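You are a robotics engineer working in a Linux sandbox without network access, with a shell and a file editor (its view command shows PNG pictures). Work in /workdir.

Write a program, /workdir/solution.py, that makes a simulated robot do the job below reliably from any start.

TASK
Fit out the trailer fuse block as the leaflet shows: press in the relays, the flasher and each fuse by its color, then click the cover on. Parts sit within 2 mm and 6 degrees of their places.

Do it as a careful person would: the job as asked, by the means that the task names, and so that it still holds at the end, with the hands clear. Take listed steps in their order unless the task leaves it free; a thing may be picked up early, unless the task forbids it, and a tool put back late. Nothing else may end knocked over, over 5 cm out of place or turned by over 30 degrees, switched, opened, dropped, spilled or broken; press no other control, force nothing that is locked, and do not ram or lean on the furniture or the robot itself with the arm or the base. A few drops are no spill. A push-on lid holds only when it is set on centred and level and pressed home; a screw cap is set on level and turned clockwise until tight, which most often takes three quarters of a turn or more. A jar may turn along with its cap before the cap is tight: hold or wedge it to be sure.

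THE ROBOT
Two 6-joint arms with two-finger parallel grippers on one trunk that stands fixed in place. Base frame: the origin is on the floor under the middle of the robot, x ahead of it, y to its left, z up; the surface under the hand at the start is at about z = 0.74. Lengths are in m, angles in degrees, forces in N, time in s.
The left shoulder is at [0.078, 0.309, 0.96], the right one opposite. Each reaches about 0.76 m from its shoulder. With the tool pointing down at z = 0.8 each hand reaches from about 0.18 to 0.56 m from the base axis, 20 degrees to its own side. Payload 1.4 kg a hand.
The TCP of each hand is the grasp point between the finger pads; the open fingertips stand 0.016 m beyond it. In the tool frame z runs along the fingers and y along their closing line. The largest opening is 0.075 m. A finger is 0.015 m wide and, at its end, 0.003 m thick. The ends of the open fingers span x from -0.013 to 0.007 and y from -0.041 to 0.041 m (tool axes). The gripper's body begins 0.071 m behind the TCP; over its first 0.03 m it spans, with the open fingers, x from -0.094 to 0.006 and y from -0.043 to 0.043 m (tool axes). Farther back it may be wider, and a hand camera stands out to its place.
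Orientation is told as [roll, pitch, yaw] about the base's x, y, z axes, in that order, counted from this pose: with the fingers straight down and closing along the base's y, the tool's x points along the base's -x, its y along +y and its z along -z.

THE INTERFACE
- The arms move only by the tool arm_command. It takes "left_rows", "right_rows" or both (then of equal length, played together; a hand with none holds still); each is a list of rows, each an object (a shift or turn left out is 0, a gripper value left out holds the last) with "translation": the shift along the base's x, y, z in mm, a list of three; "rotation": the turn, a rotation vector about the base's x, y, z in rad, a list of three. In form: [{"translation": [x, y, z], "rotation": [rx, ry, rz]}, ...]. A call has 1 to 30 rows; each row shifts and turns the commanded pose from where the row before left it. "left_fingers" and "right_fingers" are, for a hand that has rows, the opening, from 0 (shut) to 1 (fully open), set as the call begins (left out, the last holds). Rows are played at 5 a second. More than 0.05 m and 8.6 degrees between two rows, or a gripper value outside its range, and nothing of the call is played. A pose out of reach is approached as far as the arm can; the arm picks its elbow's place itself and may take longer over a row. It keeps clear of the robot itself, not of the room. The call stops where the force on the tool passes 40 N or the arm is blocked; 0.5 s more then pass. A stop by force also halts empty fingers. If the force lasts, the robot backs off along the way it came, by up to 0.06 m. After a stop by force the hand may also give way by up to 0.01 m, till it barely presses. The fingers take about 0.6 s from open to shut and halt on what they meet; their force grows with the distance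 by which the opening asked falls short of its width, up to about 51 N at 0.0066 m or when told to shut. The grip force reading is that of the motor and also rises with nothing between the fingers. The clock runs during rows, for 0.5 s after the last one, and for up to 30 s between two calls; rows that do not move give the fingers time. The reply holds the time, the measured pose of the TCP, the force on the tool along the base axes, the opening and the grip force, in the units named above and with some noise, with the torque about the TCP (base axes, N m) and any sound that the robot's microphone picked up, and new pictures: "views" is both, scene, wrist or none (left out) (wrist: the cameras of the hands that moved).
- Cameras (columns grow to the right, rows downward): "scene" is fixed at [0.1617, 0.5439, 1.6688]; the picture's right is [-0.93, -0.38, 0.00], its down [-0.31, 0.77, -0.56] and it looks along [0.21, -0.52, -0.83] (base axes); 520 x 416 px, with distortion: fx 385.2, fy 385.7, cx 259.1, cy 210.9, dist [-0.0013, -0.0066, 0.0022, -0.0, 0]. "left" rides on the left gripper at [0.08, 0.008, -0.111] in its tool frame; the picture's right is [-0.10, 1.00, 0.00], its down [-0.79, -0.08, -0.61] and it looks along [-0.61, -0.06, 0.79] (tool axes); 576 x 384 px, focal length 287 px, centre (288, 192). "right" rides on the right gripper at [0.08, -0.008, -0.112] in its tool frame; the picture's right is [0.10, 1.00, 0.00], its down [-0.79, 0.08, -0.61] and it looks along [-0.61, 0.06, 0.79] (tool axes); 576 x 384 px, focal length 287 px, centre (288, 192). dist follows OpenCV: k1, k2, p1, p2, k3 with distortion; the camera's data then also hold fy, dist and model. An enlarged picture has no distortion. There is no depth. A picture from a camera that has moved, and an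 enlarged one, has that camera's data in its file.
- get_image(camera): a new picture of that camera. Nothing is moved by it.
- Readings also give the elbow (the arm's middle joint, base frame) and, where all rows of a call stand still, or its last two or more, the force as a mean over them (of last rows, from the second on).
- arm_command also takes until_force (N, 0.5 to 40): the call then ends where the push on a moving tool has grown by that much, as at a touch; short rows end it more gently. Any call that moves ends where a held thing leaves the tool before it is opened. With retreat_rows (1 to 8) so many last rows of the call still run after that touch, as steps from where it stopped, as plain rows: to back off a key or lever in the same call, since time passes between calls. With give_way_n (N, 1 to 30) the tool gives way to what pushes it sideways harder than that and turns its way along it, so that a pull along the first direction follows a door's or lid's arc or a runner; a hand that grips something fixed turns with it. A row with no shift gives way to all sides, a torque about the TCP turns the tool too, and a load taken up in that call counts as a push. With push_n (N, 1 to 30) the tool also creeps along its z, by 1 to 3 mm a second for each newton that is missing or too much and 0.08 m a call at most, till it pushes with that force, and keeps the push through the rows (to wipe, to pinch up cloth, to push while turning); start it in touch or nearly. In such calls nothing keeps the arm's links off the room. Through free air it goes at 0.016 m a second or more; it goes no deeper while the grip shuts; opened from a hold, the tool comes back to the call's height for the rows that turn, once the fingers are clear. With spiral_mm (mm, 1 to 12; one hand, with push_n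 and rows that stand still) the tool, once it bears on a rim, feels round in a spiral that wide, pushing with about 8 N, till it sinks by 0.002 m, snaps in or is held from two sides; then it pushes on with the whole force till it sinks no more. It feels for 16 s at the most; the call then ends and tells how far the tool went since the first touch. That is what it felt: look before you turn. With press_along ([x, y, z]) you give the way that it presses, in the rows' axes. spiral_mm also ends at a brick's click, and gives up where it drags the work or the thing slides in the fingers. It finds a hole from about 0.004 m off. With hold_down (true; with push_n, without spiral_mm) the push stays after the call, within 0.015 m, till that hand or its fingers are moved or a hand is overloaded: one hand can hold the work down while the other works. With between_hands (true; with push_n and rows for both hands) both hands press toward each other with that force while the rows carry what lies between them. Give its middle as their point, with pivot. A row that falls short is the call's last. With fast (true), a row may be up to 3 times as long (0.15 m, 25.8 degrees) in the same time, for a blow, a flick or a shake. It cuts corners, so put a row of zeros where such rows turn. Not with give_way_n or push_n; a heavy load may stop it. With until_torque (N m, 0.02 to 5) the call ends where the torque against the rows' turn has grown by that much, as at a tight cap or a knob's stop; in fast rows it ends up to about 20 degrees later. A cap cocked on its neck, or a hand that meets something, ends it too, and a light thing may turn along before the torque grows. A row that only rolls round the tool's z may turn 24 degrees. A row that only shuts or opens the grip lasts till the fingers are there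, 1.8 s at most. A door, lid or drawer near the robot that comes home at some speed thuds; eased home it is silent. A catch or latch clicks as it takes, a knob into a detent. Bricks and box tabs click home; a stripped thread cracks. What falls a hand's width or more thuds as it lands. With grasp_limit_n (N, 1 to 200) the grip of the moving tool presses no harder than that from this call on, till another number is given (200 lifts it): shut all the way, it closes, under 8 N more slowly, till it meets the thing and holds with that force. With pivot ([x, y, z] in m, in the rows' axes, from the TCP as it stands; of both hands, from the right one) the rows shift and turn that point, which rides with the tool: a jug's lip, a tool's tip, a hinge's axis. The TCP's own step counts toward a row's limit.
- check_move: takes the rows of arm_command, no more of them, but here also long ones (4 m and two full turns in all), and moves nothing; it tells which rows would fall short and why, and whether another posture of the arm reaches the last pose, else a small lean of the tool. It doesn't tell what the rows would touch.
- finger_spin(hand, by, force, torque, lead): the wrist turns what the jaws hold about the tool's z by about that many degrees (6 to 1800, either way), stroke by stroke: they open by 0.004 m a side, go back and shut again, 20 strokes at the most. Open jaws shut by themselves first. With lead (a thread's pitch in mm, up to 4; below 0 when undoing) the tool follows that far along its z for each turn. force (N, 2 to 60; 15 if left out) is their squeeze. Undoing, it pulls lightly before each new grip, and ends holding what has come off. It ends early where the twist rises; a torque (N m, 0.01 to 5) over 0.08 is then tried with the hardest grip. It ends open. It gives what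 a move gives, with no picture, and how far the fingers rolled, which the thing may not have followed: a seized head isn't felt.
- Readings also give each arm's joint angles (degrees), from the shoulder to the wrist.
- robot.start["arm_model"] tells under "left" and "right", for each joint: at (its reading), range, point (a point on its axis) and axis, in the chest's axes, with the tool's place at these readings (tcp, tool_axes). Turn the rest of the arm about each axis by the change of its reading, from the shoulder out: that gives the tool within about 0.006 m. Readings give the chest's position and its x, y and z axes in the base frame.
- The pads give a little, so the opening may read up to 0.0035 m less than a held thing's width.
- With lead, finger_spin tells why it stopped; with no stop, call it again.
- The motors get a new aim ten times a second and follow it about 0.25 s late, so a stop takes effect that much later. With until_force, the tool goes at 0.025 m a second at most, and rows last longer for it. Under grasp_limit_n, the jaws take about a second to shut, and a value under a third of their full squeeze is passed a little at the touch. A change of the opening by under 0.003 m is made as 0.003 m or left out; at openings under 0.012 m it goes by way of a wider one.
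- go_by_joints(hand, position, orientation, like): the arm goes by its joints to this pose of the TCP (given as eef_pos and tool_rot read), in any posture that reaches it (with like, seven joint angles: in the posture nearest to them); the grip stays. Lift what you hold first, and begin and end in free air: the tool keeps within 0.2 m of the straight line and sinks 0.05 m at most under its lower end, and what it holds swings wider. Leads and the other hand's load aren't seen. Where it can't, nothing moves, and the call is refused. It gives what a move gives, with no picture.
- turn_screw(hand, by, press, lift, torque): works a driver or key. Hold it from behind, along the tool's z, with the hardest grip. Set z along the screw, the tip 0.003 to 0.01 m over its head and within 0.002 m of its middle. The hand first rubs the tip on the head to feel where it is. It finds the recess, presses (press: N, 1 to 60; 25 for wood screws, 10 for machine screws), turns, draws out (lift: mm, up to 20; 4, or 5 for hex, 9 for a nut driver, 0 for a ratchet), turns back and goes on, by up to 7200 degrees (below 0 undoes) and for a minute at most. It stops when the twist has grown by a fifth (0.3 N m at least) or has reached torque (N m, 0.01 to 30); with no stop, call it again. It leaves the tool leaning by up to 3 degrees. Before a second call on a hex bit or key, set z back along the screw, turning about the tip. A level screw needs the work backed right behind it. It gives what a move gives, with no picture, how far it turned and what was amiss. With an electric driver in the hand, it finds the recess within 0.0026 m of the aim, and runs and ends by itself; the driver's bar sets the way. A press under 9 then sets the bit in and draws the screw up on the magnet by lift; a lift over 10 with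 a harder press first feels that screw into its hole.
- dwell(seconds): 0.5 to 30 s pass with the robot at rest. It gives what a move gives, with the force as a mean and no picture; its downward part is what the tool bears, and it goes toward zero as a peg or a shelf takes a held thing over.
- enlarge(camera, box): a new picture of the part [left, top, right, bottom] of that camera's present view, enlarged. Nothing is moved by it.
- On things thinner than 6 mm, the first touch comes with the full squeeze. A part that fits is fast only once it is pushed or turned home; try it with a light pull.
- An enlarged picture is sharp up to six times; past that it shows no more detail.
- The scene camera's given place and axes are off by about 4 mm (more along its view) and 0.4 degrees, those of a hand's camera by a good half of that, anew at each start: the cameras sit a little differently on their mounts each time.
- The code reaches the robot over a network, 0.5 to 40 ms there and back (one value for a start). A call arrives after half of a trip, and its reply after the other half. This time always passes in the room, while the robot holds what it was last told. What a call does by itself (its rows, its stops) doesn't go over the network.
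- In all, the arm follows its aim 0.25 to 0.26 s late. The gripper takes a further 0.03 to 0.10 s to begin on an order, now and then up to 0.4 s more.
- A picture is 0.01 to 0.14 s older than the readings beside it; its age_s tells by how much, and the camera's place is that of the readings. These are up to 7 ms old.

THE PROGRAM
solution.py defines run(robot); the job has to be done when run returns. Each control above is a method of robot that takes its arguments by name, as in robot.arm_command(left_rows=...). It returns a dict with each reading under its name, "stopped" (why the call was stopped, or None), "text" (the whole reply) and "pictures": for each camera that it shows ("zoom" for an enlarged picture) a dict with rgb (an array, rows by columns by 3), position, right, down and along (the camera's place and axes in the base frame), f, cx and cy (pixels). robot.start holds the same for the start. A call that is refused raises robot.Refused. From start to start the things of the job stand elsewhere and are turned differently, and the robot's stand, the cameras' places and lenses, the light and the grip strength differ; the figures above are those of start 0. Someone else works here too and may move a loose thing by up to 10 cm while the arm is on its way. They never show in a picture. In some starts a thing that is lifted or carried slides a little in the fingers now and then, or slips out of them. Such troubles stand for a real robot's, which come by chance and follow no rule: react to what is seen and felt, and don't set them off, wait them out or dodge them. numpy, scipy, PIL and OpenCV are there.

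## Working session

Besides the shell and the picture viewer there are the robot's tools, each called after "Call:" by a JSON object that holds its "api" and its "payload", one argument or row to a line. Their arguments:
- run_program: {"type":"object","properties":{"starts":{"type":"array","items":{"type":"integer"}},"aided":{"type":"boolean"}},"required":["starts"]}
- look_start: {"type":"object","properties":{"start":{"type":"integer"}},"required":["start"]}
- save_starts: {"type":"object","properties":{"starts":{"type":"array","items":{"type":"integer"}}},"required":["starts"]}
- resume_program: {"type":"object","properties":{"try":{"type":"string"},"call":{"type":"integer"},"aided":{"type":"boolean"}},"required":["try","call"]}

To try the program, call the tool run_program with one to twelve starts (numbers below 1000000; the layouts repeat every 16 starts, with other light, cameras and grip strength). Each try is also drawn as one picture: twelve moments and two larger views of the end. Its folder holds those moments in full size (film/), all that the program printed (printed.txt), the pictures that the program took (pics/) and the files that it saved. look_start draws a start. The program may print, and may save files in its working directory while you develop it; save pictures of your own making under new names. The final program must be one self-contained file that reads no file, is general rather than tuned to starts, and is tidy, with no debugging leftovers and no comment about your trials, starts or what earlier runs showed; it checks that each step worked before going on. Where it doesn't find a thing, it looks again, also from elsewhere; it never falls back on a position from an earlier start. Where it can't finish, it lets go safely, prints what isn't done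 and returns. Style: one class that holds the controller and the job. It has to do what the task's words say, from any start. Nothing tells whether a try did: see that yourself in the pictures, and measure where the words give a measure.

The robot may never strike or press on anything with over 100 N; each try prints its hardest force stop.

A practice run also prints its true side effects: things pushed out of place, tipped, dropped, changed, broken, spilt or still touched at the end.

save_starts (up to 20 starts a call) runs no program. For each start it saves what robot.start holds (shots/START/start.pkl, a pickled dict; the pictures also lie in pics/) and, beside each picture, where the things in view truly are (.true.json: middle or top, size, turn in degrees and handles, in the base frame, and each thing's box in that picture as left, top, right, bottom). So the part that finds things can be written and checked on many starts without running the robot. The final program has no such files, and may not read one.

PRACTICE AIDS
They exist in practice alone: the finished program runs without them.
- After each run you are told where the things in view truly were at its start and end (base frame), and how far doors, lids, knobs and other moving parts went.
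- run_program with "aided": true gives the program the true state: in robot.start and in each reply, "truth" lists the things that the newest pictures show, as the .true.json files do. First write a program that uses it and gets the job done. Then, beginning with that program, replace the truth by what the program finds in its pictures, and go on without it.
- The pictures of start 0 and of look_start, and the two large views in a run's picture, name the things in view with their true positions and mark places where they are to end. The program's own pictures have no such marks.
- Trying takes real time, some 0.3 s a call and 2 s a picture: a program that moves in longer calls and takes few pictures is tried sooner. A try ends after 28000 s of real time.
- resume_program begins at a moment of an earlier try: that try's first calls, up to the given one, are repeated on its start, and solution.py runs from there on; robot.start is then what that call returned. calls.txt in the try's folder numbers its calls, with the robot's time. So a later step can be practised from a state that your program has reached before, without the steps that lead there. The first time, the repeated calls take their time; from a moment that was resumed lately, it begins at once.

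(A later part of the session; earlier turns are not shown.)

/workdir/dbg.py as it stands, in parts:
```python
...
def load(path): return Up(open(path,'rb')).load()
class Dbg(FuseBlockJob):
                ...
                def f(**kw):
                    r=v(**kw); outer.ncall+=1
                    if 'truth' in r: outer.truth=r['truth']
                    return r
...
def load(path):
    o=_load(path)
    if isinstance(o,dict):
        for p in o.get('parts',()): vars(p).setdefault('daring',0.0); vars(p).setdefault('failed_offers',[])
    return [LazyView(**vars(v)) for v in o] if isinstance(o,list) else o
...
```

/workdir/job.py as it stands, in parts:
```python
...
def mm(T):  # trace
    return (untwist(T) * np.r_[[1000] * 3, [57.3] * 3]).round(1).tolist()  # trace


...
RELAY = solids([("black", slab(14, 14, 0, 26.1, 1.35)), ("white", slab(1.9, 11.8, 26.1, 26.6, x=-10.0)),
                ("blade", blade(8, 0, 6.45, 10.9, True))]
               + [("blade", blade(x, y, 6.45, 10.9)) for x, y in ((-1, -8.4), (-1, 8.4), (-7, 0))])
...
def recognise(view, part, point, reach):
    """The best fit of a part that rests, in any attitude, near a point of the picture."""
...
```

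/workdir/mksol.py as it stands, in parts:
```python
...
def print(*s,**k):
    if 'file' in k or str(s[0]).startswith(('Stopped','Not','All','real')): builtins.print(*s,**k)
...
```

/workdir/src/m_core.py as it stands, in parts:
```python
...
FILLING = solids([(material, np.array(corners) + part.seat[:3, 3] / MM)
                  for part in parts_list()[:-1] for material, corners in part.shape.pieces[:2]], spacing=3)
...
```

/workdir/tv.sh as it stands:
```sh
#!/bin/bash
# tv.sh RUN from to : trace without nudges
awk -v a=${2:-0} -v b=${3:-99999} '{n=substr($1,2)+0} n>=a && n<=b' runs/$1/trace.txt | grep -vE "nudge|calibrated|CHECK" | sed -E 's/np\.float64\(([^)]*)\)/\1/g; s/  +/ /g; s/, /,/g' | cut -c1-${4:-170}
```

```bash
cd /workdir; python3 sm.py 038; grep -n "identify" runs/038_start125/trace.txt | head -60
```

```text
038_start123
   cal #42 69s:
   benc #99 93s: I I I I I I I I I i i I
   left #241 217s: P12l [#119 the grasp missed] P18l P4l P11l P4l [#127 the pictures don't agr] P4l P13l P11l P4l [#135 the pictures don't agr] P4l P14l P12l [#145 the grasp missed] P13l gl1 Minf S5 P5l P5l gl1 M2 gr1 E *snap
   righ #283 38s: P0r gr1 E *snap
   flas #351 72s: P3l gl0 M1 gr0 E *snap
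   red #415 68s: P8l gl2 M3 gr0 E *snap
   gree #476 59s: P3l gl0 M1 gr1 E *snap
   yell #576 98s: P6l gl1 M1 gr1 e(0,-0,-2) e(-1,0,-1) E *snap
   purp #642 76s: P3l gl1 M1 gr1 E *snap
   blue #730 105s: P9r gr0 S4 P4l gl1 M1 gr1 E *snap
   oran #812 79s: P3l gl1 M1 [#763 the right hand couldn'] M1 gr1 E *snap
   cove #857 36s: P0r gr1 E *snap
038_start125
   cal #42 66s:
   benc #120 127s: I I I I I I I i I i i i i i i i i i I
   left #192 81s: P5l gl1 M1 gr1 E *snap
   righ #334 194s: i i i i i i i i i i I P4l gl1 M1 gr1 E *snap
   flas #421 95s: P3l P4l gl1 M1 gr3 E *snap
   red #599 153s: P7l gl1 M2 gr1 E E <#517 stop stopped in row 4 (right hand):> <#519 stop stopped in row 4 (right hand):> <#521 stop stopped in row 7 (right hand):> E <#550 stop stopped in row 4 (right hand):> <#553 stop stopped in row 4 (right hand):> e(8,3,-1) E *snap
   gree #694 95s: P3l [#606 the grasp missed] P4l i [#611 it isn't where it was ] I P5l gl1 M1 gr1 E *snap
   yell #760 69s: P3l gl2 M1 gr0 E *snap
   purp #803 34s: P0r gr1 E *snap
   blue #893 76s: P4l gl2 M1 gr1 e(-2,-0,0) E *snap
   oran #976 70s: P3l gl1 M1 gr1 e(2,3,1) E *snap
   cove #1019 37s: P0r gr1 E *snap
038_start126
   cal #42 68s:
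   benc #90 87s: I I I I I I I i I I
   left #154 71s: P4l gl2 M1 gr1 E *snap
   righ #219 76s: P7l gl1 M3 gr1 E *snap
   flas #289 80s: P7l gl2 M1 gr0 E *snap
   red #350 68s: P8l gl1 M2 gr1 E *snap
   gree #441 110s: P12l gl1 Minf S3 P3l gl1 M1 gr1 E *snap
   yell #497 45s: P3r gr0 e(-4,5,3) E *snap
   purp #580 110s: I P3r gr0 E *snap
   blue #648 75s: P3l gl1 M1 gr1 E *snap
   oran #713 66s: P3l gl1 M1 gr0 E *snap
   cove #773 45s: P0r gr0 e(-2,-1,-1) E *snap
038_start127
   cal #42 64s:
   benc #96 98s: I I I I I I I I I I
   left #181 82s: P6l gl1 M4 gr0 E *snap
   righ #235 50s: P2r gr1 E <#217 stop stopped in row 2 (right hand):> <#219 stop stopped in row 4 (right hand):> <#221 stop stopped in row 5 (right hand):> <#223 stop stopped in row 5 (right hand):> *snap <#225 stop stopped in row 6 (right hand):> <#227 stop stopped in row 6 (right hand):>
   flas #347 127s: P9r gr1 S4 P4l P4l gl1 M1 gr1 E *snap
   red #464 123s: P12r gr0 S7 P6l gl1 M1 gr1 e(-1,-0,-2) <#436 stop stopped in row 5 (right hand):> <#438 stop stopped in row 6 (right hand):> E *snap
   gree #558 93s: P6l gl1 M2 gr2 [#502 the right hand couldn'] M3 gr1 E *snap
   yell #655 86s: P4l gl1 M2 gr1 e(6,2,1) e(6,0,0) E *snap
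   purp #778 123s: P15r [#668 the grasp missed] P16r gr1 S6 P6l [#710 the grasp missed] P7l gl1 M1 gr1 E *snap
   blue #854 67s: P5l gl1 M1 gr1 E *snap
   oran #1014 196s: P7l [#860 the grasp missed] P9l I [#866 it isn't where it was ] P9l <#870 stop stopped in row 2 (left hand): > [#873 the grasp missed] P13l i [#878 it isn't where it was ] I P13l P13l gl1 Minf S4 P3l gl1 M1 [#948 the right hand couldn'] M2 gr1 e(3,1,0) E *snap
   cove #1090 65s: P10r gr2 S2 P1r gr1 E *snap
42:#66 t113.2 identify cover right [ 0.474 -0.42   0.758] (np.float64(0.77), [436.2, -416.7, 750.9, 0.3, 0.5, 81.8])
44:#69 t116.7 identify red fuse left [0.53  0.039 0.758] (np.float64(0.65), [541.3, 43.0, 744.1, 85.9, -26.5, -27.5])
46:#72 t120.2 identify green fuse left [0.477 0.292 0.758] (np.float64(0.74), [485.2, 291.7, 745.3, 68.9, -66.9, -69.1])
48:#75 t124.6 identify yellow fuse left [ 0.314 -0.054  0.758] (np.float64(0.61), [329.8, -48.9, 743.5, 76.1, -52.4, -53.5])
50:#78 t127.6 identify purple fuse left [0.362 0.053 0.758] (np.float64(0.66), [362.7, 53.8, 757.7, 0.5, -4.0, 0.8])
52:#81 t131.2 identify blue fuse left [0.298 0.244 0.758] (np.float64(0.8), [303.5, 232.2, 742.8, 7.9, -121.3, -122.1])
54:#84 t134.6 identify orange fuse left [0.288 0.076 0.758] (np.float64(0.66), [297.8, 85.8, 742.0, 90.8, -17.1, -19.7])
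56:#87 t137.8 identify left relay left [0.433 0.182 0.758] (np.float64(0.05), [424.6, 171.0, 754.3, -0.5, 90.7, -0.0])
58:#90 t141.8 identify left relay left [0.565 0.177 0.758] (np.float64(0.66), [567.9, 148.3, 755.5, -86.4, 29.8, -29.7])
60:#93 t146.0 identify right relay left [0.431 0.178 0.758] (np.float64(0.07), [425.7, 154.8, 754.4, 0.4, 91.1, 5.8])
62:#96 t150.3 identify right relay right [ 0.252 -0.39   0.758] (np.float64(0.05), [218.8, -386.9, 753.5, -0.5, 92.6, 0.6])
64:#99 t154.2 identify right relay left [0.477 0.2   0.758] (np.float64(-0.2), [470.6, 207.2, 784.0, -65.9, 162.2, 4.0])
66:#102 t159.5 identify right relay left [ 0.467 -0.006  0.758] (np.float64(0.01), [454.4, -33.7, 787.7, -2.4, -9.8, -89.2])
68:#105 t166.7 identify right relay left [ 0.448 -0.072  0.758] None
70:#108 t172.2 identify right relay right [ 0.464 -0.428  0.758] (np.float64(0.18), [443.6, -437.3, 751.1, 0.8, 0.6, -98.0])
72:#111 t177.5 identify right relay left [ 0.333 -0.007  0.758] (np.float64(0.0), [335.1, -36.0, 754.9, 60.0, 84.5, 78.9])
74:#114 t183.7 identify right relay left [ 0.349 -0.131  0.758] (np.float64(-0.0), [334.6, -145.5, 750.8, -1.7, -0.6, 122.0])
76:#117 t188.5 identify flasher left [0.247 0.148 0.758] (np.float64(-0.05), [256.7, 110.4, 755.2, -88.0, -24.2, -22.9])
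78:#120 t193.6 identify flasher right [ 0.353 -0.139  0.758] (np.float64(0.7), [353.7, -138.4, 756.8, 74.4, -53.0, -3.8])
188:#217 t308.8 identify right relay left [0.437 0.168 0.758] (np.float64(0.21), [412.3, 145.6, 745.2, -8.0, 1.8, 3.0])
190:#220 t312.9 identify right relay left [0.443 0.296 0.758] None
192:#223 t317.2 identify right relay left [0.328 0.117 0.758] (np.float64(0.02), [308.5, 97.1, 755.0, 68.6, 71.5, 63.8])
194:#226 t321.5 identify right relay left [0.51  0.223 0.758] (np.float64(0.09), [494.4, 219.1, 758.7, 0.9, 6.4, 0.5])
196:#229 t327.8 identify right relay right [ 0.443 -0.038  0.758] (np.float64(0.15), [452.1, -52.5, 781.2, -3.1, -1.8, 0.1])
199:#233 t336.6 identify right relay left [0.448 0.07  0.758] (np.float64(-0.15), [451.9, 62.9, 758.4, 0.6, -0.3, 49.4])
201:#236 t343.6 identify right relay right [ 0.449 -0.148  0.758] (np.float64(0.11), [433.7, -130.7, 788.6, 91.7, -5.8, 5.3])
204:#240 t354.0 identify right relay right [0.515 0.019 0.758] (np.float64(0.16), [515.9, 13.4, 750.4, -1.0, -2.8, -126.1])
206:#243 t360.0 identify right relay right [ 0.464 -0.428  0.758] (np.float64(0.16), [467.3, -409.5, 751.2, -0.4, -0.9, 81.5])
208:#246 t364.1 identify right relay right [ 0.53  -0.233  0.758] (np.float64(-0.01), [538.2, -254.0, 750.8, 8.4, 7.4, -88.2])
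220:#269 t397.8 identify right relay left [0.429 0.16  0.758] (np.float64(0.79), [424.7, 149.6, 753.8, -68.1, -70.8, 71.2])
705:#611 t733.5 identify green fuse left [0.474 0.291 0.744] None
710:#618 t744.7 identify green fuse left [0.377 0.285 0.758] (np.float64(0.75), [386.4, 285.3, 744.8, 68.8, -66.5, -69.2])
```

```bash
cd /workdir; export OMP_NUM_THREADS=1; cat dbg.py | head -70; cat > t53.py <<'E'
from dbg import *
import time
V=load('runs/038_start125/views.pkl')
part=SimpleNamespace(shape=RELAY,colour=None,name='relay')
for v in V:
    if v.call in (87,93,217,269):
        p={87:[.433,.182,.758],93:[.431,.178,.758],217:[.437,.168,.758],269:[.429,.16,.758]}[v.call]
        for reach in (0.022,0.03,0.036,0.045):
            t=time.time(); f=recognise(v,part,np.array(p),reach)
            print(v.call,reach,f and (round(f.rating,2),mm(f.pose)),round(time.time()-t,1))
E
python3 t53.py
```

```text
import sys,time,pickle,traceback,os
sys.path.insert(0,'/workdir')
from job import *
np.set_printoptions(precision=4,suppress=True,linewidth=220)
SHAPES={'FUSE':FUSE,'RELAY':RELAY,'FLASHER':FLASHER,'COVER':COVER,'FILLING':FILLING}
class Pk(pickle.Pickler):
    def persistent_id(s,o):
        if isinstance(o,SimpleNamespace): return next((k for k,v in SHAPES.items() if v is o),None)
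class Up(pickle.Unpickler):
    def persistent_load(s,k): return SHAPES[k]
def dump(o,path):
    with open(path,'wb') as f: Pk(f).dump(o)
def load(path): return Up(open(path,'rb')).load()
class Dbg(FuseBlockJob):
    """development wrapper: trace file, kept views"""
    def __init__(s,robot):
        s.tf=open('trace.txt','w'); s.views=[]; s.t0=time.time(); s.ncall=0
        outer=s
        class Count:
            def __getattr__(self,k):
                v=getattr(robot,k)
                if k in('start','Refused'): return v
                def f(**kw):
                    r=v(**kw); outer.ncall+=1
                    if 'truth' in r: outer.truth=r['truth']
                    return r
                return f
        s.truth=robot.start.get('truth')
        super().__init__(Count())
    def trace(s,*w):
        print('#%d t%.1f'%(s.ncall,s.readings.get('clock',0)),*w,file=s.tf,flush=True)
    def look(s,*a,**k):
        v=super().look(*a,**k); v.call=s.ncall; v.truth=s.truth; f=sys._getframe(1); v.who=f.f_code.co_name if f.f_code.co_name!='look_for' else f.f_back.f_code.co_name; v.shape=getattr(f.f_locals.get('part'),'shape',None); s.views.append(v); s.shrink(s.views[-3:-2],s.views[-32:-31]); return v
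    def shrink(s,old,older):
        for v in old: [vars(v).pop(k,None) for k in('tones','edge_maps')]
        for v in older:
            if hasattr(v,'rgb'): [vars(v).pop(k,None) for k in('tones','edge_maps')]; v.jpg=cv2.imencode('.jpg',v.rgb,[1,97,cv2.IMWRITE_JPEG_SAMPLING_FACTOR,cv2.IMWRITE_JPEG_SAMPLING_FACTOR_444])[1]; del v.rgb
    def state(s):
        return {k:v for k,v in s.__dict__.items() if k not in('robot','tf','views','readings','t0','truth','ncall','charts')}
    def checkpoint(s,name):
        dump(s.state(),f'state_{name}.pkl'); s.trace('CHECKPOINT',name)
    def restore(s,path):
        s.__dict__.update(load(path))
    def dump(s):
        s.shrink([],s.views)
        dump(s.views,'views.pkl'); dump(s.state(),'state_end.pkl')
        print('real %.0f s'%(time.time()-s.t0))
    def go(s,hand,T,**kw): return s.follow(hand,s.swing(hand,s.tool(hand),T),**kw)
def main(body,cls=Dbg):
    def run(robot):
        j=cls(robot)
        try: body(j)
        except Exception: traceback.print_exc(file=sys.stdout); j.trace(traceback.format_exc())
        finally: j.dump()
    return run
def quickcal(j):
    j.go('left',REST['left']); j.find_the_block()
    for h in('right','left'):
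        j.trace('learn',h,j.learn_arm(h),[s.fit.support for s in j.sightings])

def scr(j,v):
    v.screens=[(j.tool(h)@shift(y=s*j.gap(h)/2),FINGERS[s]) for h in HANDS for s in(-1,1)]; return v
def mmdeg(T): return (untwist(T)*np.r_[[1000]*3,[57.3]*3]).round(2)
def st(j,h,tag):
    a=j.arms[h]; r=j.readings
    W=np.r_[j.force(h),r[h+'_ft_torque']]
    j.trace(tag,'lag',(a.aim-a.motors).round(2) if a.aim is not None else None,'tau',(jacobian(h,a.motors).T@W).round(2),'F',W[:3],'gap',j.gap(h),[l for l in r['text'].split('\n') if not l.startswith(('left_','right_','chest','clock')) and 'joints allow' not in l])
import job,builtins
job.print=lambda s: builtins.print(s) if s.startswith(('Stopped','Not','All')) else None

87 0.022 (np.float64(0.07), [424.5, 171.3, 754.5, 0.6, 91.7, 5.1]) 1.4
87 0.03 (np.float64(0.08), [411.3, 144.5, 753.0, -6.4, 129.9, 119.4]) 2.8
87 0.036 (np.float64(0.45), [410.8, 149.1, 744.5, -0.4, -1.5, 2.0]) 3.3
87 0.045 (np.float64(0.76), [424.3, 149.3, 753.0, -68.0, -70.6, 71.1]) 5.4
93 0.022 (np.float64(0.07), [425.5, 171.6, 754.4, 0.5, 91.0, 5.2]) 1.6
93 0.03 (np.float64(0.4), [425.0, 149.8, 753.3, 125.5, 4.0, -127.4]) 3.2
93 0.036 (np.float64(0.72), [424.8, 149.6, 754.0, -67.8, -70.9, 70.9]) 4.2
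93 0.045 (np.float64(0.72), [424.8, 149.6, 754.0, -67.8, -70.9, 70.9]) 4.8
217 0.022 (np.float64(0.22), [412.2, 145.5, 744.9, -8.2, 2.5, 2.7]) 2.6
217 0.03 (np.float64(0.84), [420.7, 148.6, 752.5, -67.5, -70.4, 71.7]) 3.3
217 0.036 (np.float64(0.8), [420.7, 148.5, 752.4, -68.2, -70.2, 72.4]) 4.1
217 0.045 (np.float64(0.8), [420.7, 148.5, 752.4, -68.2, -70.2, 72.4]) 5.5
269 0.022 (np.float64(0.79), [424.6, 149.6, 753.8, -68.1, -70.8, 71.2]) 1.6
269 0.03 (np.float64(0.79), [424.6, 149.6, 753.8, -68.1, -70.8, 71.2]) 3.4
269 0.036 (np.float64(0.79), [424.6, 149.6, 753.8, -68.1, -70.8, 71.2]) 4.3
269 0.045 (np.float64(0.79), [424.6, 149.6, 753.8, -68.1, -70.8, 71.2]) 4.9
```

```bash
cd /workdir; grep -n "CONVINCING =\|PUSHES\|TRIES\|BLOCKED =" src/*.py | head; ./tv.sh 038_start125 488 600 170 | head -120
```

```text
src/m_core.py:9:CONVINCING = 0.33                                                       # the rating from which a fit is believed
src/m_core.py:10:BLOCKED = 0.008                                                         # a hand that stays so far short has met something
src/m_core.py:12:PUSHES = ((10, 0), (13, 0), (16, 0), (19, 0), (19, 4), (19, -8), (22, 11), (22, -14), (25, 7))      # N, degrees
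src/m_core.py:13:TRIES = ((0, 0), (0, 0), (1.2, 0), (-1.2, 0), (2.4, 0), (-2.4, 0))      # mm aside and degrees round the seat's axis
src/m_core.py:14:FLASHER_TRIES = TRIES[:4] + ((0, 24), (0, -24))
src/m_core.py:16:COVER_PUSHES = [(force, 0) for force in range(10, 32, 3)]
src/q_act.py:310:        hover, pushes = (0.06, COVER_PUSHES) if part.shape is COVER else (0.035, PUSHES)
src/q_act.py:317:        for offset, roll in FLASHER_TRIES if part.shape is FLASHER else TRIES:
#488 t630.4 push 13 0 [-0.5 0.4 19. ] 0.0081 False
#489 t631.3 push 16 0 [-0.2 -0.7 20.1] 0.0081 False
#490 t632.3 push 19 0 [-0.2 0.5 22.5] 0.0081 False
#491 t633.2 push 19 4 [-0.9 0.3 18.1] 0.0081 False
#492 t634.4 push 19 -8 [ 2.4 1.2 15.8] 0.0081 False
#493 t635.7 push 22 11 [ 2.2 0.2 17.5] 0.0081 False
#494 t637.1 push 22 -14 [-0.1 1. 18.4] 0.0081 False
#495 t638.4 push 25 7 [ 3.3 -1.1 20. ] 0.0081 False
#498 t641.2 hold right (0.47,[-1.0,0.1,16.3,-0.2,0.4,0.1]) (0.48,[-1.3,0.1,16.9,-0.4,-0.0,0.1])
#499 t642.4 pins 0.014 [-13.5 1.3 10.6]
#500 t642.4 marks 2 (185,72) 196
#500 t642.4 seat [4.2,-0.9,3.3,-0.3,-1.2,-0.0]
#501 t643.2 pins 0.009 [ 2. -0.3 10.9]
#502 t643.9 pins 0.005 [ 0.2 -2.4 3.8]
#503 t643.9 marks 1 (176,76) 184
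#503 t643.9 seat [-4.6,0.4,-2.8,0.2,1.1,-0.1]
#504 t644.8 pins 0.002 [ 0.4 -0.1 0.6]
#505 t645.5 pins -0.001 [2.3 1.6 1.2]
#506 t646.2 pins -0.004 [ 3.5 2.2 -0.7]
#507 t647.1 push 4 0.0 [-1.2 0.3 6.3] 0.0081 False
#508 t648.1 push 7 0.0 [-1.2 -0.5 9.6] 0.0081 False
#509 t648.1 marks 1 (171,73) 176
#509 t648.1 seat [-0.5,1.0,-0.4,0.2,0.4,0.3]
#510 t648.1 hold right (0.51,[-0.9,0.0,16.2,-0.2,0.3,0.2]) (0.57,[1.2,-0.3,11.8,-0.9,-11.4,0.2])
#510 t648.1 entered? [ 2.2 2. -2.3]
#510 t648.1 over 0.009
#511 t649.2 push 10 0 [-2.2 -1. 13.2] 0.0081 False
#512 t650.2 push 13 0 [-1.2 0.5 16.6] 0.0081 False
#513 t651.1 push 16 0 [-0.4 0.5 20. ] 0.0081 False
#514 t652.0 push 19 0 [-1.1 0. 21.9] 0.0081 False
#515 t653.0 push 19 4 [ 1.5 -0.2 18.3] 0.0081 False
#516 t654.1 push 19 -8 [ 1.1 1.6 15.5] 0.0081 False
#517 t655.9 stopped right stopped in row 4 (right hand): the arm was blocked; the commanded pose is now the measured one []
#517 t655.9 push 22 11 [0.3 0. 0.7] 0.0081 False
#519 t658.5 stopped right stopped in row 4 (right hand): the arm was blocked; the commanded pose is now the measured one []
#519 t658.5 push 22 -14 [ 0.1 -0.8 1.9] 0.0081 False
#521 t661.6 stopped right stopped in row 7 (right hand): the arm was blocked; the commanded pose is now the measured one []
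#521 t661.6 push 25 7 [-1.1 -1.3 4.1] 0.0081 False
#525 t664.6 hold right (0.46,[-1.1,0.2,16.1,-0.2,0.5,0.2]) (0.47,[-1.2,0.2,16.4,-0.4,0.4,0.3])
#526 t665.8 pins 0.014 [-3.3 1.6 10.2]
#527 t665.8 marks 1 (177,71) 190
#527 t665.8 seat [1.1,-2.4,2.0,-0.4,-0.1,-0.3]
#528 t666.6 pins 0.009 [-0.7 -0.4 9. ]
#529 t667.3 pins 0.005 [2.2 1.4 5.3]
#530 t667.3 marks 1 (171,70) 183
#530 t667.3 seat [1.3,1.8,-0.1,0.3,-0.3,0.0]
#531 t668.3 pins 0.002 [2.9 2. 2.5]
#532 t669.1 pins 0.014 [ 0.5 0.4 15.4]
#533 t669.1 marks 1 (178,75) 189
#533 t669.1 seat [-0.3,-0.4,4.1,0.0,-0.1,0.1]
#534 t670.0 pins 0.009 [ 1.3 0. 11.3]
#535 t670.7 pins 0.005 [0.2 0.3 6.4]
#536 t670.7 marks 1 (176,73) 182
#536 t670.7 seat [-0.1,0.4,-3.7,-0.1,0.1,-0.0]
#537 t671.5 pins 0.002 [-0.5 -0.5 2.1]
#538 t672.3 pins -0.001 [ 0.8 0.2 -0.1]
#539 t673.0 pins -0.004 [ 1.4 0.9 -3. ]
#540 t674.0 push 4 0.0 [0.7 0.8 4.5] 0.0081 False
#541 t674.9 push 7 0.0 [0.6 0. 9.2] 0.0081 False
#542 t674.9 marks 1 (162,64) 165
#542 t674.9 seat [-1.8,-0.5,-2.2,-0.0,0.5,0.1]
#543 t674.9 hold right (0.59,[-1.1,0.1,16.1,-0.1,0.3,0.0]) (0.64,[0.9,-0.2,12.0,-0.9,-11.8,0.2])
#543 t674.9 entered? [ 0.6 -0.2 -9.4]
#543 t674.9 over 0.0089
#544 t676.1 push 10 0 [-0.6 0.4 13.4] 0.0081 False
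#545 t677.0 push 13 0 [-1. 0.7 17.9] 0.0081 False
#546 t677.9 push 16 0 [-0.2 -0.2 21.3] 0.0081 False
#547 t678.8 push 19 0 [-0.4 0.2 21.8] 0.0081 False
#548 t679.8 push 19 4 [ 1.5 1.3 17.2] 0.0081 False
#549 t680.9 push 19 -8 [ 3.7 1.5 14.9] 0.0081 False
#550 t682.7 stopped right stopped in row 4 (right hand): the arm was blocked; the commanded pose is now the measured one []
#550 t682.7 push 22 11 [-0.6 -0.9 0.7] 0.0081 False
#552 t684.8 push 22 -14 [ 4. 3.2 15.6] 0.0081 False
#553 t686.6 stopped right stopped in row 4 (right hand): the arm was blocked; the commanded pose is now the measured one []
#553 t686.6 push 25 7 [ 0.8 -0.6 0.4] 0.0081 False
#557 t689.8 hold right (0.4,[-0.9,0.2,16.2,-0.5,0.2,-0.1]) (0.56,[0.6,-0.1,13.0,-1.5,-9.1,0.1])
#558 t691.1 pins 0.014 [ 5.1 1.8 13.9]
#559 t691.1 marks 1 (178,78) 185
#559 t691.1 seat [-2.6,-1.4,0.9,-0.4,0.3,-0.1]
#560 t691.9 pins 0.009 [-2.1 -3.3 9. ]
#561 t692.6 pins 0.005 [ 3. -0. 5.1]
#562 t692.6 marks 1 (174,70) 178
#562 t692.6 seat [6.4,2.9,2.3,0.5,-1.0,0.0]
#563 t693.4 pins 0.002 [-1.1 -0.4 0.9]
#564 t694.1 pins -0.001 [3.1 1.6 0.4]
#565 t694.9 pins -0.004 [ 5.2 1.8 -0.9]
#566 t695.8 push 4 0.0 [-0.5 0.5 7.1] 0.0081 False
#567 t696.7 push 7 0.0 [-0.9 -0.4 11.5] 0.0081 False
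#568 t696.7 marks 1 (169,75) 175
#568 t696.7 seat [-3.3,-1.6,-3.4,-0.0,0.6,-0.2]
#569 t696.7 hold right (0.58,[-0.5,-0.1,15.7,-0.1,0.0,0.2]) (0.61,[0.3,-0.2,14.2,-0.1,1.9,0.2])
#569 t696.7 entered? [ 7.8 3.2 -1. ]
#572 t699.1 hold right (0.69,[-0.8,-0.1,16.4,-0.2,0.9,0.2]) (0.7,[-0.3,-0.1,15.7,-0.2,2.3,0.2])
#573 t700.0 pins 0.014 [-0.7 0. 16.9]
#574 t700.0 marks 1 (182,74) 188
#574 t700.0 seat [-0.6,0.2,1.7,-0.1,-0.2,0.2]
#575 t700.9 pins 0.009 [ 3. 2. 10.4]
#576 t701.6 pins 0.005 [-1.1 -0.4 3.9]
#577 t701.6 marks 1 (172,69) 178
#577 t701.6 seat [1.0,0.2,0.9,-0.2,0.0,0.2]
#578 t702.4 pins 0.002 [-2.5 -2.1 0.9]
#579 t703.1 pins 0.014 [ 2.7 0.5 15.3]
#580 t703.1 marks 1 (180,75) 186
#580 t703.1 seat [0.1,-0.3,2.4,0.2,-0.1,-0.2]
#581 t703.9 pins 0.009 [ 0.2 0.1 10.4]
#582 t704.6 pins 0.005 [1.3 0.9 5.7]
#583 t704.6 marks 1 (176,72) 177
#583 t704.6 seat [-0.2,-0.0,-4.3,-0.1,0.2,0.0]
#584 t705.4 pins 0.002 [-0.9 0.3 0.8]
#585 t706.1 pins -0.001 [2.2 0.5 0.2]
#586 t706.9 pins -0.004 [ 4. 0.5 -2.4]
#587 t707.9 push 4 0.0 [-0.6 -0.1 4.6] 0.0081 False
#588 t708.8 push 7 0.0 [-0.1 0.6 10.8] 0.0081 False
#589 t708.8 marks 1 (163,67) 165
#589 t708.8 seat [-0.9,0.4,-0.7,0.2,0.3,0.2]
#590 t708.8 hold right (0.68,[-0.6,-0.1,16.1,0.1,0.4,0.1]) (0.68,[-0.1,-0.2,15.3,0.0,1.7,0.1])
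#590 t708.8 entered? [ 1.7 -0.1 -8. ]
#590 t708.8 over 0.0063
#591 t710.1 ['heard: snap']
#591 t710.1 push 10 0 [0.9 1.6 9.9] 0.0081 True
```

```bash
cd /workdir; ./tv.sh 038_start127 196 236 200; cat t38.py; python3 t38.py 038_start127 relay 200 240 | tail -12
```

```text
#196 t259.2 shut right 0.027 off [1.0,-1.1,1.3,0.0,0.2,-0.2]
#198 t261.1 rise 0.0497 [-0.3 -0.6 -2. ] 0.027
#199 t261.1 hold right (0.7,[-1.0,0.0,14.6,-0.2,0.6,-0.2]) (0.71,[-0.9,0.0,14.5,-0.2,0.6,-0.2])
#199 t261.1 seating [0.1] [0.042]
#199 t261.1 travel right [ 0.613 -0.296 0.843] ways 3 rows 13 spare 0.012 0.016 True
#201 t265.5 marks 1 (56,56) 58
#201 t265.5 seat [-0.7,3.3,-0.7,0.1,0.1,0.3]
#202 t265.5 hold right (0.49,[-0.9,0.1,16.3,0.0,4.8,-0.3]) (0.54,[-0.8,0.1,15.3,-0.0,2.6,-0.4])
#205 t267.9 pins 0.014 [ 1.4 -0. 16.1]
#206 t267.9 marks 1 (106,95) 114
#206 t267.9 seat [0.0,-3.9,-0.6,0.1,0.0,-0.4]
#207 t268.7 pins 0.009 [ 0.7 -2.1 8.6]
#208 t269.4 pins 0.005 [ 0.6 -1. 7.1]
#209 t269.4 marks 1 (149,94) 153
#209 t269.4 seat [0.5,1.5,0.7,-0.1,0.1,0.0]
#210 t270.2 pins 0.002 [-0.1 0.8 2.6]
#211 t270.9 pins -0.001 [ 0.2 0.6 -0.1]
#212 t271.6 pins -0.004 [-0. -0.8 -2.7]
#213 t272.5 push 4 0.0 [-0.1 1. 5.3] 0.027 False
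#214 t273.5 push 7 0.0 [-0.5 -0.8 7.4] 0.027 False
#215 t273.5 marks 1 (125,68) 134
#215 t273.5 seat [-1.3,-1.6,-1.7,-0.0,0.4,0.1]
#216 t273.5 hold right (0.63,[-0.9,-0.0,14.6,0.0,0.5,-0.2]) (0.59,[-0.3,-0.0,17.5,-0.0,10.6,-0.1])
#216 t273.5 entered? [-0. -0.2 -4.9]
#216 t273.5 over 0.0062
#217 t275.1 stopped right stopped in row 2 (right hand): the arm was blocked; the commanded pose is now the measured one []
#217 t275.1 push 10 0 [-4.7 0. 4.9] 0.027 False
#219 t277.6 stopped right stopped in row 4 (right hand): the arm was blocked; the commanded pose is now the measured one []
#219 t277.6 push 13 0 [-4.5 0.3 4.1] 0.027 False
#221 t280.4 stopped right stopped in row 5 (right hand): the arm was blocked; the commanded pose is now the measured one []
#221 t280.4 push 16 0 [-1.3 -0.1 2.1] 0.027 False
#223 t283.1 stopped right stopped in row 5 (right hand): the arm was blocked; the commanded pose is now the measured one []
#223 t283.1 push 19 0 [1.5 0.4 1.6] 0.027 False
#225 t286.1 ['heard: snap']
#225 t286.1 stopped right stopped in row 6 (right hand): the arm was blocked; the commanded pose is now the measured one []
#225 t286.1 push 19 4 [ 2. -0.1 -1.9] 0.027 True
#227 t289.0 stopped right stopped in row 6 (right hand): the arm was blocked; the commanded pose is now the measured one []
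#227 t289.0 push 22 0.0 [ 4. -0.5 -0.1] 0.027 True
#232 t293.4 travel right [ 0.582 -0.296 0.846] ways 1 rows 1 spare 0.009 0.022 True
#234 t294.8 marks 1 (58,58) 60
#234 t294.8 seat [1.4,0.1,2.6,0.0,-0.5,0.1]
#235 t294.8 seated? right relay (0.88,[-0.3,-0.2,1.4,0.3,-5.7,-0.3])
#235 t294.8 plan flasher 9.3 right 798 [285. -90. -6. 7. 0.] 0.044
#235 t294.8 travel right [ 0.472 -0.22 0.809] ways 2 rows 11 spare 0.002 0.007 True
# t38.py RUN name lo hi : truth of a part at each view
from dbg import *
V=load('runs/'+sys.argv[1]+'/views.pkl'); last=None
for v in V:
    if int(sys.argv[3])<=v.call<=int(sys.argv[4]):
        x=[(t['centre'],t['yaw'],t['tilt']) for t in v.truth if sys.argv[2] in t['name']]
        if len(sys.argv)>5: x=[a for a in x if np.linalg.norm(np.array(a[0])-v.tool[:3,3])<.07]
        if x!=last: print(v.call,v.who,x)
        last=x
201 sight_seat [([0.625, -0.165, 0.784], -90.0, 0), ([0.624, -0.301, 0.831], -91.0, 1)]
206 sight_seat [([0.625, -0.165, 0.784], -90.0, 0), ([0.625, -0.291, 0.811], -89.0, 5)]
209 sight_seat [([0.625, -0.165, 0.784], -90.0, 0), ([0.624, -0.297, 0.802], -90.0, 5)]
215 sight_seat [([0.625, -0.165, 0.784], -90.0, 0), ([0.623, -0.295, 0.789], -90.0, 5)]
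234 sight_seat [([0.625, -0.165, 0.784], -90.0, 0), ([0.624, -0.295, 0.785], -90.0, 5)]
```

```bash
cd /workdir; python3 t38.py 038_start127 relay 230 1200 | tail -5; python3 t38.py 038_start125 red 470 600 | tail -22;  ./tv.sh 038_start125 462 488 170; cat > t54.py <<'E'
from dbg import *
import glob
for d in sorted(glob.glob('runs/03[5-8]_*')):
    V=load(d+'/views.pkl')
    last={}
    for v in V:
        if v.who in('sight_seat',) and getattr(v,'shape',None) is FILLING:
            for k,t in enumerate(v.truth):
                last[t['name']+str(round(t['centre'][1],1) if 'relay' in t['name'] else '')]=(t['tilt'],t['centre'][2])
    print(d,{k[:6]:v for k,v in last.items() if v[0]>0 and 'leaf' not in k and 'cover' not in k})
E
python3 t54.py
```

```text
234 sight_seat [([0.625, -0.165, 0.784], -90.0, 0), ([0.624, -0.295, 0.785], -90.0, 5)]
470 sight_seat []
#463 t616.5 pins 0.014 [ 1.1 0.3 13.1]
#464 t616.5 marks 1 (185,75) 189
#464 t616.5 seat [0.0,-1.2,-1.0,-0.1,0.2,-0.2]
#465 t617.3 pins 0.009 [-2.1 -1. 6.9]
#466 t618.0 pins 0.005 [3.2 0.6 5.7]
#467 t618.0 marks 1 (175,70) 182
#467 t618.0 seat [1.9,0.9,2.3,0.1,-0.2,0.0]
#468 t618.8 pins 0.002 [3.2 1.3 4.1]
#469 t619.5 pins 0.014 [ 0.4 1.8 16.1]
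#470 t619.5 marks 1 (189,79) 196
#470 t619.5 seat [-3.0,-0.8,1.9,-0.2,0.2,0.2]
#471 t620.3 pins 0.009 [-1.5 -0.9 8.9]
#472 t621.0 pins 0.005 [6.5 1.2 8. ]
#473 t621.0 marks 1 (181,75) 181
#473 t621.0 seat [2.2,0.5,-3.4,0.2,-0.1,-0.2]
#474 t621.8 pins 0.002 [ 4.5 -0.2 3.5]
#475 t622.5 pins 0.014 [-2.2 -0.5 13.7]
#476 t622.5 marks 1 (179,69) 191
#476 t622.5 seat [-1.1,1.2,6.7,0.1,-0.3,0.2]
#477 t623.3 pins 0.009 [-0.9 0.1 9.6]
#478 t624.0 pins 0.005 [-0.6 0.8 4.4]
#479 t624.0 marks 1 (181,75) 185
#479 t624.0 seat [-0.4,-1.1,-7.5,-0.2,0.4,-0.1]
#480 t624.9 pins 0.002 [-2.2 0. 0.7]
#481 t625.7 pins -0.001 [3. 0.8 0.3]
#482 t626.5 pins -0.004 [4.9 2.2 1.5]
#483 t627.4 push 4 0.0 [ 0. 0.8 10.3] 0.0081 False
#484 t628.3 push 7 0.0 [ 1.4 0.2 11.7] 0.0081 False
#485 t628.3 marks 1 (174,72) 175
#485 t628.3 seat [-0.5,0.1,-0.6,-0.1,0.2,-0.2]
#486 t628.3 hold right None (0.54,[-1.2,0.5,18.4,0.9,15.1,0.4])
#486 t628.3 entered? [-0.6 2.3 -3.5]
#486 t628.3 over 0.0089
#487 t629.5 push 10 0 [-0.4 1.3 14.9] 0.0081 False
#488 t630.4 push 13 0 [-0.5 0.4 19. ] 0.0081 False
runs/035_start112 {'cube r': (1, 0.784)}
runs/035_start113 {'maxi f': (1, 0.781), 'cube r': (1, 0.784)}
runs/035_start114 {'maxi f': (3, 0.781)}
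runs/035_start140 {'cube r': (2, 0.784)}
runs/036_start115 {'maxi f': (1, 0.781)}
runs/036_start116 {'maxi f': (1, 0.781), 'cube r': (1, 0.784)}
runs/036_start118 {'cube r': (1, 0.784)}
runs/036_start128 {'maxi f': (2, 0.781), 'cube r': (1, 0.784)}
runs/037_start119 {'cube r': (1, 0.784)}
runs/037_start120 {'maxi f': (2, 0.781), 'cube r': (1, 0.784)}
runs/037_start121 {'maxi f': (2, 0.781), 'cube r': (1, 0.784)}
runs/037_start122 {'maxi f': (3, 0.781), 'cube r': (1, 0.784)}
runs/038_start123 {'maxi f': (1, 0.781), 'cube r': (1, 0.784)}
runs/038_start125 {'maxi f': (1, 0.781), 'cube r': (1, 0.784)}
runs/038_start126 {'maxi f': (1, 0.781), 'cube r': (2, 0.784)}
runs/038_start127 {'cube r': (5, 0.785)}
```

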